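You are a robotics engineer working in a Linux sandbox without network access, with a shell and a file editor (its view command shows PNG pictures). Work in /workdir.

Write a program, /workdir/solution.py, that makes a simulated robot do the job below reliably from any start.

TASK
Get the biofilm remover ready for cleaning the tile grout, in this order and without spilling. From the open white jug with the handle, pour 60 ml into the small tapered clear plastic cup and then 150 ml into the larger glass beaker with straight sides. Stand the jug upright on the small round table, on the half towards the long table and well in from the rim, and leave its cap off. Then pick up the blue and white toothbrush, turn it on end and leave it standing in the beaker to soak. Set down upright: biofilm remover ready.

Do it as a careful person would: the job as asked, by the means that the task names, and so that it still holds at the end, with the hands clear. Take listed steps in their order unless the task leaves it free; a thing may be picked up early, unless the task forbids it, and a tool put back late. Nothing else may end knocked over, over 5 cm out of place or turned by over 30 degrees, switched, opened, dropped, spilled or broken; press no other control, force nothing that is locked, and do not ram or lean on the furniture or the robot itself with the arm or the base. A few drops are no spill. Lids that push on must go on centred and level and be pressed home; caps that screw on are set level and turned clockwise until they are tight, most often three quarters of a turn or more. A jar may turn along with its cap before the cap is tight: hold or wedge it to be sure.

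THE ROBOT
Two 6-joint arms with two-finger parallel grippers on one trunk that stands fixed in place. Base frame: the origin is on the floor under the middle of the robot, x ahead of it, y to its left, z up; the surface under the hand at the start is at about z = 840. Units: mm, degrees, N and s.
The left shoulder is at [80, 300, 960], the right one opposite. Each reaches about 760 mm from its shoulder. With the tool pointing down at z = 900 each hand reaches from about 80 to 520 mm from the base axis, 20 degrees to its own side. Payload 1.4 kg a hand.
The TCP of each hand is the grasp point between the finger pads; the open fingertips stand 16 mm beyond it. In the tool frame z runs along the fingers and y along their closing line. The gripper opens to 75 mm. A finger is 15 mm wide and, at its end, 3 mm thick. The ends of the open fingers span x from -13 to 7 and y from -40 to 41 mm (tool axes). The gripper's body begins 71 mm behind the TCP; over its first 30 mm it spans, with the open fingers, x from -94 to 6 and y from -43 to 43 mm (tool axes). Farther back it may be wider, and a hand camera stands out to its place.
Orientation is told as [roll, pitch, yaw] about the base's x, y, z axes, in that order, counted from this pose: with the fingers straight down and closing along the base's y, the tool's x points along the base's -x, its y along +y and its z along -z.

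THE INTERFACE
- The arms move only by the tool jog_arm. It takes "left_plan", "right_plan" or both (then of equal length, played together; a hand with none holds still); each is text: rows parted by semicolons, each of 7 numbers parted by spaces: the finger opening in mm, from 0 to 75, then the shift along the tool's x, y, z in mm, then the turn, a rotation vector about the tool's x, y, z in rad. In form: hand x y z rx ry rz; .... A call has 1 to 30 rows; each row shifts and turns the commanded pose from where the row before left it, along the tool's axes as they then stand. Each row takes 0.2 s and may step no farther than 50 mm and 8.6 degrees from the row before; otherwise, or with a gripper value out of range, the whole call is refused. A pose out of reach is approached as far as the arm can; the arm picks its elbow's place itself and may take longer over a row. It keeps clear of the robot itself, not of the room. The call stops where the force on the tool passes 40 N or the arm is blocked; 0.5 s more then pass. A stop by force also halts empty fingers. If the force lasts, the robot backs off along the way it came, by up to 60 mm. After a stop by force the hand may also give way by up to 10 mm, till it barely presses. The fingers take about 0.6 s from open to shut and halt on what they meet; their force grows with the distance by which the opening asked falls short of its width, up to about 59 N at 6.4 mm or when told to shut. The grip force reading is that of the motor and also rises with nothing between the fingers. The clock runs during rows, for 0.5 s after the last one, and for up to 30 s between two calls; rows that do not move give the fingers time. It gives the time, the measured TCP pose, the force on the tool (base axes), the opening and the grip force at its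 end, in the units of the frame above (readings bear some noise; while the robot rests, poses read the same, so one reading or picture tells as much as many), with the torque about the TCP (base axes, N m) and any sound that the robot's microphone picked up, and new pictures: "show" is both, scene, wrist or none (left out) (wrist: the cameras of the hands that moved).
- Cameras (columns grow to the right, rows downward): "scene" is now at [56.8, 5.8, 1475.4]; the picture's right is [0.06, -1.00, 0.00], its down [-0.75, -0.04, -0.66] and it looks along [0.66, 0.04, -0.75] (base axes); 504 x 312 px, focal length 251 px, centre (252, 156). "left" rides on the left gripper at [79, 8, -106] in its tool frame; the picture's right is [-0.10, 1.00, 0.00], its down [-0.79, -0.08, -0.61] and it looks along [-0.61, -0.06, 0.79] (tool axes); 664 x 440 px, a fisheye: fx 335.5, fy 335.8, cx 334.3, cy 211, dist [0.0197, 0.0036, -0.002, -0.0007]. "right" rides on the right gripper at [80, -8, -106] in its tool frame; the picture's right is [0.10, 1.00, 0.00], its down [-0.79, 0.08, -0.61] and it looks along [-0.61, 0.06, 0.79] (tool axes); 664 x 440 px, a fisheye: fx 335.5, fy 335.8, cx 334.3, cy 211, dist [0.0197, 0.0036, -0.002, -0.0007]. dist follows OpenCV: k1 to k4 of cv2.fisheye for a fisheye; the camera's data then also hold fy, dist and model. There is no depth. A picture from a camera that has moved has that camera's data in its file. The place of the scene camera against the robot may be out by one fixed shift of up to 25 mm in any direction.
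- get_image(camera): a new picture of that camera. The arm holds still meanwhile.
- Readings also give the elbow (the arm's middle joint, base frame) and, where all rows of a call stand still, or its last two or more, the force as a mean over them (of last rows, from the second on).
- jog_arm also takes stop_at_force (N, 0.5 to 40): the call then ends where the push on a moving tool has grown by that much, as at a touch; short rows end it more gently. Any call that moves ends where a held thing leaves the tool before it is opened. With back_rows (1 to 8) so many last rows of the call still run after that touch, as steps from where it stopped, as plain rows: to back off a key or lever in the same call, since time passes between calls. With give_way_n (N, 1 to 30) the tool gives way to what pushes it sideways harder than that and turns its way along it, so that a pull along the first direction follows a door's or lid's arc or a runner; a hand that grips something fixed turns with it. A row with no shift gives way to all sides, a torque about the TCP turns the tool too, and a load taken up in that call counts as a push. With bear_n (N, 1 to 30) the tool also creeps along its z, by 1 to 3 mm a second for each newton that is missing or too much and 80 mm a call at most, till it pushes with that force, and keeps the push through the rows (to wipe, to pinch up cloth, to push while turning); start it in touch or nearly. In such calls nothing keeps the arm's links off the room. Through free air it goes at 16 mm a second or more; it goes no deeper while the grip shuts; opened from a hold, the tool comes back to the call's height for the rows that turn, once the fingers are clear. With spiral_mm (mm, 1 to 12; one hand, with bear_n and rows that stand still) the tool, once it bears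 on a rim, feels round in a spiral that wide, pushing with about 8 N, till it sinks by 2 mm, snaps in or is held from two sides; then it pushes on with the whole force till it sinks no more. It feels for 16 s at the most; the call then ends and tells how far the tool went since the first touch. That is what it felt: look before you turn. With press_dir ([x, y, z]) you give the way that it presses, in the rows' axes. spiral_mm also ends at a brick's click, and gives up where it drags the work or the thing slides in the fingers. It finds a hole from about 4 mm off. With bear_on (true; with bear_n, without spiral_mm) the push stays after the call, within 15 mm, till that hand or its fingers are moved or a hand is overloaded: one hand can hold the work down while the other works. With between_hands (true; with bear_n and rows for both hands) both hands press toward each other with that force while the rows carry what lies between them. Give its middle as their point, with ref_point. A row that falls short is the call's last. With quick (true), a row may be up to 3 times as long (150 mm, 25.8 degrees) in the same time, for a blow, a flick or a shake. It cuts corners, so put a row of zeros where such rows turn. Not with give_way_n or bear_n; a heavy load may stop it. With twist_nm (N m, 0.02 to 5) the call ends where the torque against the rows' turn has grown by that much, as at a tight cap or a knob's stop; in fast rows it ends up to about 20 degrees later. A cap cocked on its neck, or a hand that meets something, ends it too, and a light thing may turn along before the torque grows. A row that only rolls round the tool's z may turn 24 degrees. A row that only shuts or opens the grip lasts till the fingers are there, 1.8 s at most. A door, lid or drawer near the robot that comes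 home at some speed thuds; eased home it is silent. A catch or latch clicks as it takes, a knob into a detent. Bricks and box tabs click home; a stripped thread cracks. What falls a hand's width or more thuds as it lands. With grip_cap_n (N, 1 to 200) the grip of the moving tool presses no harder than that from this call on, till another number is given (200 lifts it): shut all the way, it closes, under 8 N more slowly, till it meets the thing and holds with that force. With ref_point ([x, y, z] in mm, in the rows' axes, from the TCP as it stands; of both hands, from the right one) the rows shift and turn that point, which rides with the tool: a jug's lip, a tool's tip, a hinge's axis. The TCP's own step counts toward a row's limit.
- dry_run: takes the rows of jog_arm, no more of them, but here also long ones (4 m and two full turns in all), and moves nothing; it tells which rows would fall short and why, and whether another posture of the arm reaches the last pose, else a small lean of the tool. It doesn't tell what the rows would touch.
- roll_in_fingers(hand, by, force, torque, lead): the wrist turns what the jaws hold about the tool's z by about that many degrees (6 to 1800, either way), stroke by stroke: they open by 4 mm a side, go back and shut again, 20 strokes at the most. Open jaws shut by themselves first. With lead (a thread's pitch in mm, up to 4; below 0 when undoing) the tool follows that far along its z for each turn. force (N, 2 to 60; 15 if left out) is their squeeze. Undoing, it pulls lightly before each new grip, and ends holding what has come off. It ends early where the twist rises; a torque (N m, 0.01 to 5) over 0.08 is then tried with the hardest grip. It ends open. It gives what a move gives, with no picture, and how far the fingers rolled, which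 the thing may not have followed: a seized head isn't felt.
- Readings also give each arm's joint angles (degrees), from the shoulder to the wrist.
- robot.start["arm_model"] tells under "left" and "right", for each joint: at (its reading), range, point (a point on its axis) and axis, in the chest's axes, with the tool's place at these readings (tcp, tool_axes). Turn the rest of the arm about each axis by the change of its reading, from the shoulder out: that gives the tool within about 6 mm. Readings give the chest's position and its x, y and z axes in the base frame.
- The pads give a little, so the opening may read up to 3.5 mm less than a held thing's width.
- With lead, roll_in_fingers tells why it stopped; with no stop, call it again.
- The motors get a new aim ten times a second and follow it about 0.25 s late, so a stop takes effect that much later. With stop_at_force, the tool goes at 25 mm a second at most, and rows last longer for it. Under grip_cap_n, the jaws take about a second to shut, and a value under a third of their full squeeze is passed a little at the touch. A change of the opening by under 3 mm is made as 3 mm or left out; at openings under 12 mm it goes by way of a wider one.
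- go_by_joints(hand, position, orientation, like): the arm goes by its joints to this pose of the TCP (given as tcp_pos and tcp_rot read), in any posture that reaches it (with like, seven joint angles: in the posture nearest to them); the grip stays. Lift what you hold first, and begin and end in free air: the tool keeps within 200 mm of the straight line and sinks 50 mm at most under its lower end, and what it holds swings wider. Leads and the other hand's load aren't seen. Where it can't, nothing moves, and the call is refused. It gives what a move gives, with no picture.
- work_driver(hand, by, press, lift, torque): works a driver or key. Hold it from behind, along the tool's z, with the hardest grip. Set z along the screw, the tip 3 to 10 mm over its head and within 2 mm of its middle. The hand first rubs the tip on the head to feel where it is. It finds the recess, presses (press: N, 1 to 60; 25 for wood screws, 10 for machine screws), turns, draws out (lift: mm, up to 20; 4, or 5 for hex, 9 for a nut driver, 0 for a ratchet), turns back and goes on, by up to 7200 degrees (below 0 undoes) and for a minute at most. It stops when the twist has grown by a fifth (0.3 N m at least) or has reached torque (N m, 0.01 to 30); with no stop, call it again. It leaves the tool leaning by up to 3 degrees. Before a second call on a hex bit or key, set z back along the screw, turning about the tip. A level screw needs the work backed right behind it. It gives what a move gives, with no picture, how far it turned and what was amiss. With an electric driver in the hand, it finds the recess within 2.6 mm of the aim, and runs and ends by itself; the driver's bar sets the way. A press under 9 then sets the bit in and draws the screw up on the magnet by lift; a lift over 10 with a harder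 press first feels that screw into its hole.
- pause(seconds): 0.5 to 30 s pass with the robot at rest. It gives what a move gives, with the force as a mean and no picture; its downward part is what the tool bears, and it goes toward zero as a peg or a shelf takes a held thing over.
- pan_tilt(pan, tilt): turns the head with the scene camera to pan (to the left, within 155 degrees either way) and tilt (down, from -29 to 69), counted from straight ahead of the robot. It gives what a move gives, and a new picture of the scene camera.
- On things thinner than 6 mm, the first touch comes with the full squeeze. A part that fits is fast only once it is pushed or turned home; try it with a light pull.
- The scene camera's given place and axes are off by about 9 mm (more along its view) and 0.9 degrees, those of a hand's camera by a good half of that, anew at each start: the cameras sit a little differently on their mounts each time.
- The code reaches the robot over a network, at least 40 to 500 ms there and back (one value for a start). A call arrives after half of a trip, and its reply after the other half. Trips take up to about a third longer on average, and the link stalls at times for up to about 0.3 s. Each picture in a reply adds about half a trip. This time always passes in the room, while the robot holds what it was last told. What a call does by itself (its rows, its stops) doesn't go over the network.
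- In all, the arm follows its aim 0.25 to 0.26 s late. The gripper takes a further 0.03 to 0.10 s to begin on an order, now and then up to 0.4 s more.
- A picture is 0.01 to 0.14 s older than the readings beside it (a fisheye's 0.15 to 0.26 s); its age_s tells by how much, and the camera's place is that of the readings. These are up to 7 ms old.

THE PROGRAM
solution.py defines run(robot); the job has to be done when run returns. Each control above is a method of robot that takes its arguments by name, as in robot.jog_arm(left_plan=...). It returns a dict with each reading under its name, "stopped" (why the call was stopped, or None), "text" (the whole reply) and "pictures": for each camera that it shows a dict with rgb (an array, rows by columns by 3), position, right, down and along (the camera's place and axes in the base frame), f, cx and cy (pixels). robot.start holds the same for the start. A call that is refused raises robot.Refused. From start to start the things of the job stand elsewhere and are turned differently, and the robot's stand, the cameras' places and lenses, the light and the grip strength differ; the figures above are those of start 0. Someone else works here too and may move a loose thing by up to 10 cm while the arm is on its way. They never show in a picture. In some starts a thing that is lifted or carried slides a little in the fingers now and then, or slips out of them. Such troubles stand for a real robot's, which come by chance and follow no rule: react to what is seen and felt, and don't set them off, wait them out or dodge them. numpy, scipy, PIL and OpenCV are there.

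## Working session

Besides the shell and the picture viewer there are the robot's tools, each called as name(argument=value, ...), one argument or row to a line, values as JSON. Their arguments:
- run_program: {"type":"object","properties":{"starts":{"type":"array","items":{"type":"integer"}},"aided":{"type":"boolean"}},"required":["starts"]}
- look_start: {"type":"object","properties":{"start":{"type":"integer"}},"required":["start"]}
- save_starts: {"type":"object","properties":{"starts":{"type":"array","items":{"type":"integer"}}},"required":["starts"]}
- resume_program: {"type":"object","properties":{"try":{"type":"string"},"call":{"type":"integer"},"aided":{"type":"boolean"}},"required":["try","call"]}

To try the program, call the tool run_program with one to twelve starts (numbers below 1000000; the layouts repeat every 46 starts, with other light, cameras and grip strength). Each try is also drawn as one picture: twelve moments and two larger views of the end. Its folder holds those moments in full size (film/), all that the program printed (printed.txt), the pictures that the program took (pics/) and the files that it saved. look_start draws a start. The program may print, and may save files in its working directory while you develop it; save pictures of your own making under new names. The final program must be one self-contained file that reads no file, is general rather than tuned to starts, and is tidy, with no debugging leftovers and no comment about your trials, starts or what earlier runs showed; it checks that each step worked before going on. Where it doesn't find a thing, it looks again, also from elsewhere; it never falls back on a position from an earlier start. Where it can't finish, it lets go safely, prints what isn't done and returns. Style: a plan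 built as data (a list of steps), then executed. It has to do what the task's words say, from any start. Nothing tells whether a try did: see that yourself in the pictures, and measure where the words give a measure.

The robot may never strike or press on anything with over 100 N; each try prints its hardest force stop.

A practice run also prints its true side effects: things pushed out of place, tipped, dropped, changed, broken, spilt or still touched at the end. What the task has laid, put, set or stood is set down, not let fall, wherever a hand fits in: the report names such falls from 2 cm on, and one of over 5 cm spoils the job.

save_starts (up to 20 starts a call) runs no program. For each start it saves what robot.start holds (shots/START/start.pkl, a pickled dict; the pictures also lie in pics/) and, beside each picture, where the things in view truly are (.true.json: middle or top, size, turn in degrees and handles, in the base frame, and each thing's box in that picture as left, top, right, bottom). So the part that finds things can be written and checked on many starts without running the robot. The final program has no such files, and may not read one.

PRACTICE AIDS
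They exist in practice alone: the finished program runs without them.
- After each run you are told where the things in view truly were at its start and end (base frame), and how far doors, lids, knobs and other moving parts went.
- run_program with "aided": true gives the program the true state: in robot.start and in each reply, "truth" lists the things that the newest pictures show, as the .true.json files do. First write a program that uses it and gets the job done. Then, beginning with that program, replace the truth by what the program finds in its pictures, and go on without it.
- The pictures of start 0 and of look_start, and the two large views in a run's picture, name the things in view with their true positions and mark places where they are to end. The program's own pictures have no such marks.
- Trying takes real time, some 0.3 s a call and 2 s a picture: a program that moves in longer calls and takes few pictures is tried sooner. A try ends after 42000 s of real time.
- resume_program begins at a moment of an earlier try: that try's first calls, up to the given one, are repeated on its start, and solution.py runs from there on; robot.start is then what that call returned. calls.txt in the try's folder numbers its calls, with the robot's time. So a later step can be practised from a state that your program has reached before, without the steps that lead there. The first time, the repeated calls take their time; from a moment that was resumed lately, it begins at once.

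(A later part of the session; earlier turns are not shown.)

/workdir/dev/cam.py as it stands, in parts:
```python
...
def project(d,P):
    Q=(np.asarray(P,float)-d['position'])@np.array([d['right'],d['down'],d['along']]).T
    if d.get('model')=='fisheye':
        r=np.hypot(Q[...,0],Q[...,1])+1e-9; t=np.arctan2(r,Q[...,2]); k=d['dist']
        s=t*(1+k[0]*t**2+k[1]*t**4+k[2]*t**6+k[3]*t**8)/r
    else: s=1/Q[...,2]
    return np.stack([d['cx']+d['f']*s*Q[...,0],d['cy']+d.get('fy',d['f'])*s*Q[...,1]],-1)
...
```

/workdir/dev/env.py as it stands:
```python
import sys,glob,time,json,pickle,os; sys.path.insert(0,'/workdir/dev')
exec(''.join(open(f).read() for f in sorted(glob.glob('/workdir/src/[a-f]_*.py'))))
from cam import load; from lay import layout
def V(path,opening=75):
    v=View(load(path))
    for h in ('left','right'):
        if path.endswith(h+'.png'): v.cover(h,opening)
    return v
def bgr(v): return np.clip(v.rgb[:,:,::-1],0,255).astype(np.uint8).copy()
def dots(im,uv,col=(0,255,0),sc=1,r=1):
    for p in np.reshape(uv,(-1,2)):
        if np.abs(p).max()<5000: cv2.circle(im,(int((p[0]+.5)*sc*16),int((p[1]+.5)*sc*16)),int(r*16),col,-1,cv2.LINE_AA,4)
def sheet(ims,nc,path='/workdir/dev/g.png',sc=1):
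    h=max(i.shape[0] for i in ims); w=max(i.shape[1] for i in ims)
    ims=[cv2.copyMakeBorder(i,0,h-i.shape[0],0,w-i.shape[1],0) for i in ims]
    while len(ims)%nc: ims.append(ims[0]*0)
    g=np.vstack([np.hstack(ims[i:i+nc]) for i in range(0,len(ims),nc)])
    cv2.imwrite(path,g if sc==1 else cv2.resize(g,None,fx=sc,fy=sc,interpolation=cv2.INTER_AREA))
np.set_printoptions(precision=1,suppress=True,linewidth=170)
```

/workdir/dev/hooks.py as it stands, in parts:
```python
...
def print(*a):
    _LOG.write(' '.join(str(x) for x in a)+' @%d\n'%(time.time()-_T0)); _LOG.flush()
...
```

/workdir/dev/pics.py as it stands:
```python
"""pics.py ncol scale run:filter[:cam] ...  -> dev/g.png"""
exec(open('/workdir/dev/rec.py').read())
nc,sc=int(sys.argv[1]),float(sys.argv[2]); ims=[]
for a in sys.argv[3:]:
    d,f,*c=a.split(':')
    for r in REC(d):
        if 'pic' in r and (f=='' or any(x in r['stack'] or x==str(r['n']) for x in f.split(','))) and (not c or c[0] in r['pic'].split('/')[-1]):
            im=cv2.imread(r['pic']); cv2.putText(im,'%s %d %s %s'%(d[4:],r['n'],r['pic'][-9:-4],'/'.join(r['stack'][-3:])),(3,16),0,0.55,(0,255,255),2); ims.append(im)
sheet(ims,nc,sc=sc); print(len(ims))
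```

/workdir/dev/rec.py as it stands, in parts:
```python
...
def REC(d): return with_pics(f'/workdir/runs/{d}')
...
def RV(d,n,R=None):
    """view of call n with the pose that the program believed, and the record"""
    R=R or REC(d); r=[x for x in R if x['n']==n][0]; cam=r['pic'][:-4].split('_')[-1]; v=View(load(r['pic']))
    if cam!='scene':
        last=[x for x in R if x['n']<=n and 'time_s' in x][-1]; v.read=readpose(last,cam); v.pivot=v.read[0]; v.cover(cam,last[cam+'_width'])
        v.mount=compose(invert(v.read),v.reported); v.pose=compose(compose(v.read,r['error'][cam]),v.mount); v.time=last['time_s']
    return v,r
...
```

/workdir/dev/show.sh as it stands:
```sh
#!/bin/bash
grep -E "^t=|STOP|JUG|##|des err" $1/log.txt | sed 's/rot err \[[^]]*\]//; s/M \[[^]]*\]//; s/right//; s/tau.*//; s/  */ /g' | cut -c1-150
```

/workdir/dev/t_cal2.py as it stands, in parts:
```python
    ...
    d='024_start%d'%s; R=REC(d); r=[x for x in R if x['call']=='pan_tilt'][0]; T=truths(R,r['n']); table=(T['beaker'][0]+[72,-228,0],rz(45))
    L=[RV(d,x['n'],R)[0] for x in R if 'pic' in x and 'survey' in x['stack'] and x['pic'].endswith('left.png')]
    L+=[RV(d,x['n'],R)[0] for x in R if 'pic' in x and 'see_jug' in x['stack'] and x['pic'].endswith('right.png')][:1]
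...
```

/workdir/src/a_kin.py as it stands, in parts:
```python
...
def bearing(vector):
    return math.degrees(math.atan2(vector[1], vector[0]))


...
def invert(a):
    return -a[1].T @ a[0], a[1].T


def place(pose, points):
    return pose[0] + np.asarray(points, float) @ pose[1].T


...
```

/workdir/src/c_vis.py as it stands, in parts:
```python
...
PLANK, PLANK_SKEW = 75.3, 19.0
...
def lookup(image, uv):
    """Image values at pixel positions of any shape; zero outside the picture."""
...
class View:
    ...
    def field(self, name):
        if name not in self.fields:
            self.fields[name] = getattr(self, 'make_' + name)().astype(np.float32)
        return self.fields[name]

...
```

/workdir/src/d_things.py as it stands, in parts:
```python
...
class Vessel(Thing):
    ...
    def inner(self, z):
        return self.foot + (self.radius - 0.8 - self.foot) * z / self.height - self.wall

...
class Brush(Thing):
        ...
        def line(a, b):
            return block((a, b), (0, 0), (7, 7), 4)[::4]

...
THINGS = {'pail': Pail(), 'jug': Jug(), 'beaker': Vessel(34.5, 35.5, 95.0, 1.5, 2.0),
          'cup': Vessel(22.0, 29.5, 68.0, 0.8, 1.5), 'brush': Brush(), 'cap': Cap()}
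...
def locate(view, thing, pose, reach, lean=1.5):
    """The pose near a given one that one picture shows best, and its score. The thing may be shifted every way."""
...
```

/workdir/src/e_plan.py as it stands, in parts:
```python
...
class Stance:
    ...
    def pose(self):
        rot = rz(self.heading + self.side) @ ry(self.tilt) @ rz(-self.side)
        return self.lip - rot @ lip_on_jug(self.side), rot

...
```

```bash
cd /workdir; for s in runs/024_start{0,1,2,5,8,9,10,12,13,14,15} runs/022_start{12,31,33,8}; do echo "$s $(grep 'grip true' $s/log.txt | sed 's/## grip true-ish//; s/@.*//' | awk '{a[NR]=$0} END{print NR, a[1], "|", a[2], "|", a[int(NR/2)], "|", a[NR]}') $(grep -m1 'grasp_jug/grip' $s/log.txt | grep -o 'w [0-9.]*')"; done; python3 - <<'E'
exec(open('/workdir/dev/rec.py').read())
for s in (0,1,2,5,8,9,10,12,13,14,15):
    R=REC('024_start%d'%s); print(s,[r['right_finger_force'] for r in R if r['call']=='go_by_joints' and 'time_s' in r][:3],'trip %.2f'%np.median([b['time_s']-a['time_s'] for a,b in zip(R,R[1:]) if 'time_s' in a and 'time_s' in b and b['call']=='jog_arm' and b['args'].get('show') and a['call']=='jog_arm'] or [0]), 'gbj+img %.2f'%np.median([c['time_s']-a['time_s'] for a,b,c in zip(R,R[1:],R[2:]) if a['call']==c['call']=='go_by_joints' and c.get('tag') and b['call']=='get_image' and 'time_s' in a and 'time_s' in c] or [0]))
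E
```

```text
runs/024_start0 18  [-15.1  -2.5 108.6] [ 0.  -0.1 -0.2]  |  [-15.3  -2.5 111.1] [ 0.1 -0.4  0. ]  |  [-18.8  -3.1 114.6] [-0.1 -0.2  0.1]  |  [-19.    1.1 113.3] [-0.1  0.3  2.4]  w 61.0
runs/024_start1 18  [-16.2   4.5 113.5] [-0.2 -0.6  0.6]  |  [-15.2   5.  117. ] [-0.8 -1.3  0. ]  |  [-15.7  -9.3 113.6] [ 0.1 -0.4  0. ]  |  [-17.8 -10.6 111.9] [-0.2  0.7  0. ]  w 61.2
runs/024_start2 8  [-16.5  -1.  113.4] [-0.6 -0.7 -0. ]  |  [-13.8  -1.2 111.9] [-0.3 -0.4  1.2]  |  [-14.6  -3.5 120.2] [-1.3 -1.3  0. ]  |  [-13.1   2.2 128.8] [ 0.1 -0.1 -0.2]  w 60.8
runs/024_start5 18  [-18.1   0.5 111.8] [-0.3 -0.3  0. ]  |  [-18.3   0.2 109.6] [ 0.1 -0.2 -0.1]  |  [-16.2  -2.1 110.5] [ 0.  -0.4 -0.3]  |  [-20.2   2.5 119.6] [ 0.  -2.1 -0.9]  w 60.7
runs/024_start8 17  [-18.1  -3.2 112.3] [-1.2 -1.8 -7.6]  |  [-17.4  -3.2 114.4] [-0.1  0.4 -0.4]  |  [-24.7  33.6 115.5] [-0.3  0.9  1.1]  |  [-27.2 -23.4 108.8] [ 0.1  0.9 -1.2]  w 64.5
runs/024_start9 2  [-38.9  -0.9 113.5] [-0.3 -0.5 -0.8]  |  [-43.6  -3.1 106.5] [  0.  -35.8   2.6]  |  [-38.9  -0.9 113.5] [-0.3 -0.5 -0.8]  |  [-43.6  -3.1 106.5] [  0.  -35.8   2.6]  w 60.7
runs/024_start10 18  [-13.6   0.3 113.8] [ 0.6 -0.6 -0.6]  |  [-13.8   0.3 117.3] [ 0.2 -0.6  0.1]  |  [-16.   -4.9 113.5] [0.  0.1 0.4]  |  [-15.1  -7.  110.8] [-0.1  0.3  0.8]  w 61.0
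runs/024_start12 19  [-18.8  -0.7 109.7] [-0.2 -0.7  0. ]  |  [-18.4  -1.2 113.8] [-1.1 -0.9 -0. ]  |  [-13.5   0.5 112. ] [-0.3 -0.5 -0.1]  |  [-13.9  -0.  115.6] [-0.2 -3.4 -0.8]  w 60.8
runs/024_start13 16  [-28.3  -2.5 110.3] [ 0.2 -0.6 -0.4]  |  [-28.6  -1.5 115.2] [ 0.5 -0.4 -0.6]  |  [-30.6  -9.8 106.8] [ 0.2  0.3 -1.2]  |  [-33.  -14.8 109. ] [ 0.5  1.1 -0.7]  w 61.2
runs/024_start14 19  [-16.1   2.3 113.5] [-0.3 -0.4  0.6]  |  [-15.2   3.4 117.1] [-0.4 -0.6  0.6]  |  [-19.9 -10.4 113.7] [ 0.1  0.1 -0.9]  |  [-21.3 -11.5 119.9] [-0.2  0.5 -0.6]  w 61.2
runs/024_start15 17  [-28.1   1.2 111.8] [-0.5 -0.6  0.3]  |  [-27.7   0.8 113. ] [-0.4 -0.5  0.1]  |  [-31.4  -4.6 114.4] [ 0.2 -0.1 -0.6]  |  [-31.4  -4.2 115.5] [ 0.7 -0.1  0.3]  w 61.0
runs/022_start12 3  [-15.2  -1.2 113.6] [-0.4 -0.8 -0.7]  |  [-15.3  -1.  116.4] [-0.2 -1.4  0.1]  |  [-15.2  -1.2 113.6] [-0.4 -0.8 -0.7]  |  [ -9.1  -0.4 135.2] [-0.  -1.4 -1.5]  w 60.8
runs/022_start31 3  [-15.5  -0.3 112.4] [-0.1 -0.5 -0.3]  |  [-14.6  -0.4 113.7] [ 0.2 -0.8 -0.2]  |  [-15.5  -0.3 112.4] [-0.1 -0.5 -0.3]  |  [-15.9   2.3 113. ] [-0.1 -1.9  0.4]  w 60.8
runs/022_start33 2  [-15.5   4.8 112.9] [ 0.4 -0.6 -0.2]  |  [-15.5   4.  117.2] [-0.  -1.2 -0.2]  |  [-15.5   4.8 112.9] [ 0.4 -0.6 -0.2]  |  [-15.5   4.  117.2] [-0.  -1.2 -0.2]  w 61.2
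runs/022_start8 2  [-18.4  -2.7 111.1] [-1.6 -2.1 -7.1]  |  [-19.4  -1.  115.4] [-1.5 -2.5 -7.6]  |  [-18.4  -2.7 111.1] [-1.6 -2.1 -7.1]  |  [-19.4  -1.  115.4] [-1.5 -2.5 -7.6]  w 64.8
0 [59.7, 59.0, 59.1] trip 0.80 gbj+img 0.90
1 [52.2, 52.4, 52.2] trip 0.90 gbj+img 1.10
2 [0.0, 53.8, 53.4] trip 1.00 gbj+img 1.20
5 [38.7, 51.3, 50.7] trip 1.20 gbj+img 1.50
8 [54.1, 54.0, 53.4] trip 0.90 gbj+img 1.10
9 [53.1, 0.0, 40.8] trip 0.00 gbj+img 0.00
10 [49.8, 49.7, 50.0] trip 0.90 gbj+img 1.00
12 [52.6, 52.8, 52.9] trip 0.90 gbj+img 1.00
13 [54.3, 53.9, 54.4] trip 1.30 gbj+img 1.70
14 [50.1, 50.1, 50.1] trip 0.95 gbj+img 1.10
15 [54.5, 55.3, 54.9] trip 1.30 gbj+img 1.65
```

```bash
cd /workdir
cat > dev/t_wall.py <<'E'
exec(open('/workdir/dev/rec.py').read())
def wall(v,ves,pose,far):
    az=bearing(place(invert(pose),v.pose[0]))+180*far; z=np.arange(ves.height,-1,-.5); a=np.radians(az+np.linspace(-60,60,61))
    r=ves.inner(z)[:,None]; return place(pose,np.dstack([r*np.cos(a),r*np.sin(a),z[:,None]+0*a]))
rows=[]
for d,name in [a.split(':') for a in sys.argv[1:]]:
    d='024_start'+d if d.isdigit() else d; R=REC(d); ves=THINGS[name]
    L=[r for r in R if 'pic' in r and r['pic'].endswith('left.png') and r.get('tag') and r['tag'][0]==name and r['tag'][1]!=42]
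    v0,r=RV(d,L[0]['n'],R); pose,sc=locate(v0,ves,r['places'][name],30); G=[wall(v0,ves,pose,f) for f in(1,0)]
    P0=[lookup(v0.field('light'),v0.project(g)) for g in G]; ims=[]
    for r in L[-13:]:
        v,_=RV(d,r['n'],R); P=[lookup(v.field('light'),v.project(g)) for g in G]
        D=[p-q for p,q in zip(P,P0)]; 
        c=lambda x: np.repeat(np.clip(128+x*500,0,255)[...,None],3,2)
        ch=lambda x: x[...,0]-x[...,1:].mean(2)
        im=np.hstack([c(ch(D[0])),c(D[0].mean(2)-np.median(D[0].mean(2)))]).astype(np.uint8)
        im=cv2.copyMakeBorder(im,200-im.shape[0],2,0,4,0); 
        for z in range(0,70,10): cv2.line(im,(0,198-2*z),(4,198-2*z),(0,255,255),1)
        cv2.putText(im,'%s %d'%(d[9:],r['n']),(8,12),0,0.4,(0,255,255),1); ims.append(im)
    ims+=[ims[0]*0]*(13-len(ims)); rows+=ims
sheet(rows,13,sc=1.2)
E
python3 dev/t_wall.py 8:beaker 0:beaker 10:cup 13:cup 5:cup 0:cup 12:cup
```

```text
(no output)
```

View /workdir/dev/g.png

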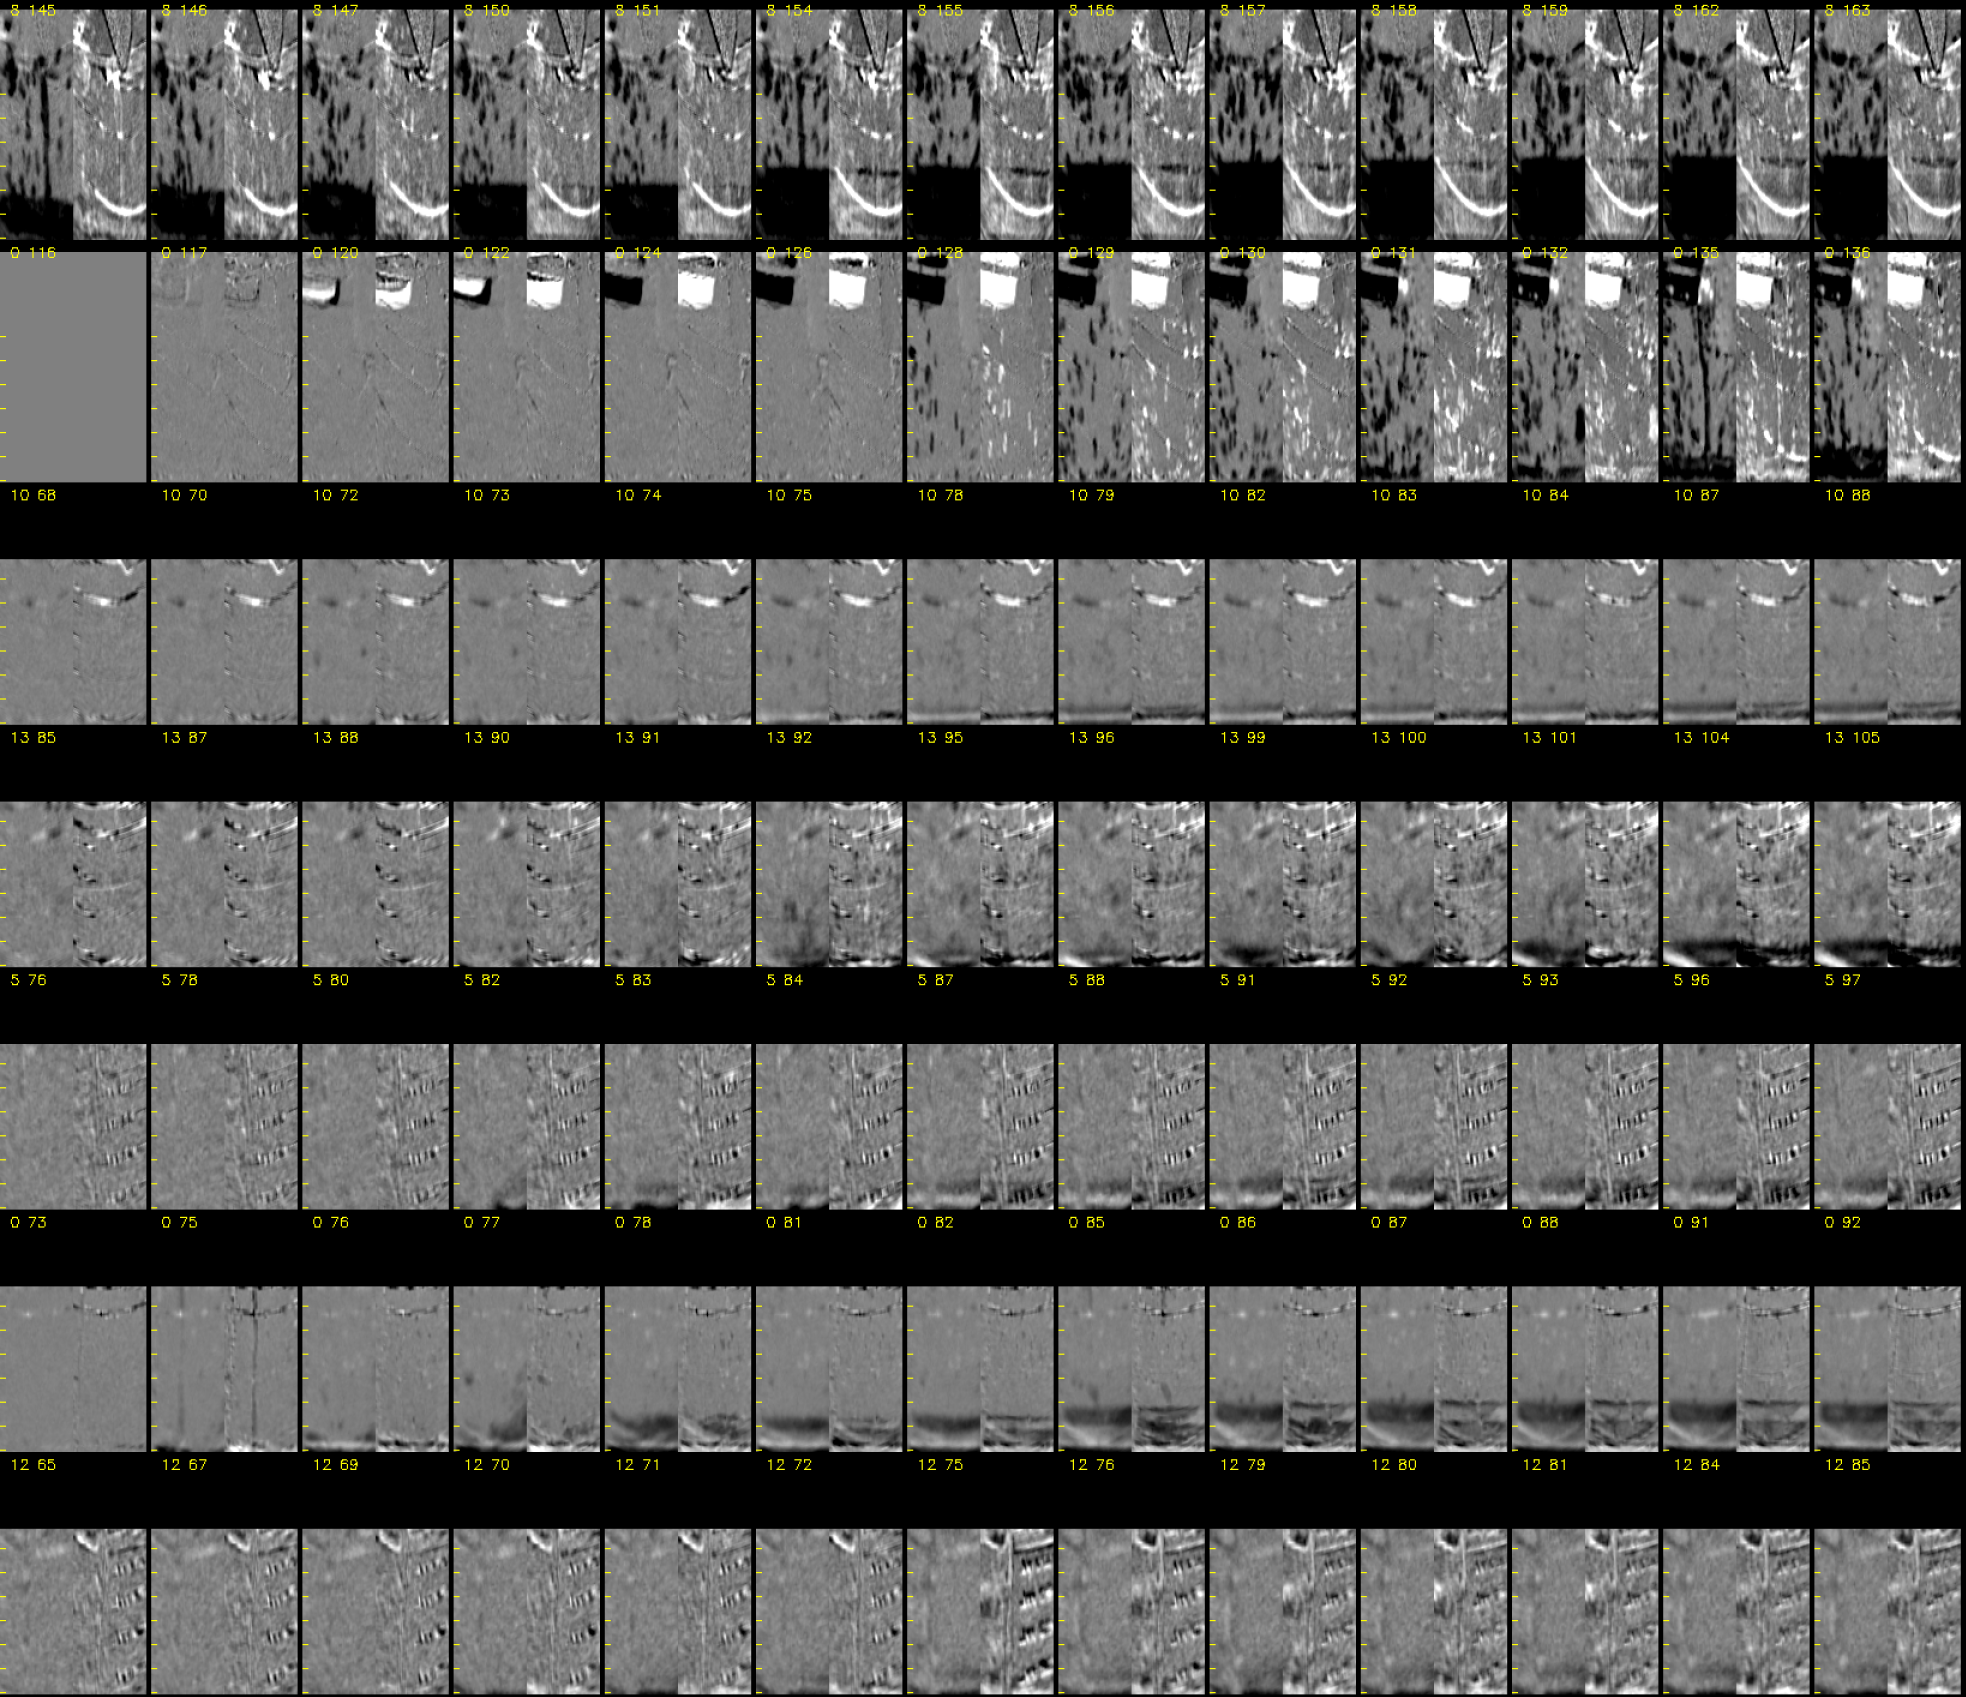

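```bash
cd /workdir
python3 dev/pics.py 5 0.6 022_start12:take_brush,soak_brush,grasp_brush 022_start31:twist_jug,soak_brush
```

```text
19
```

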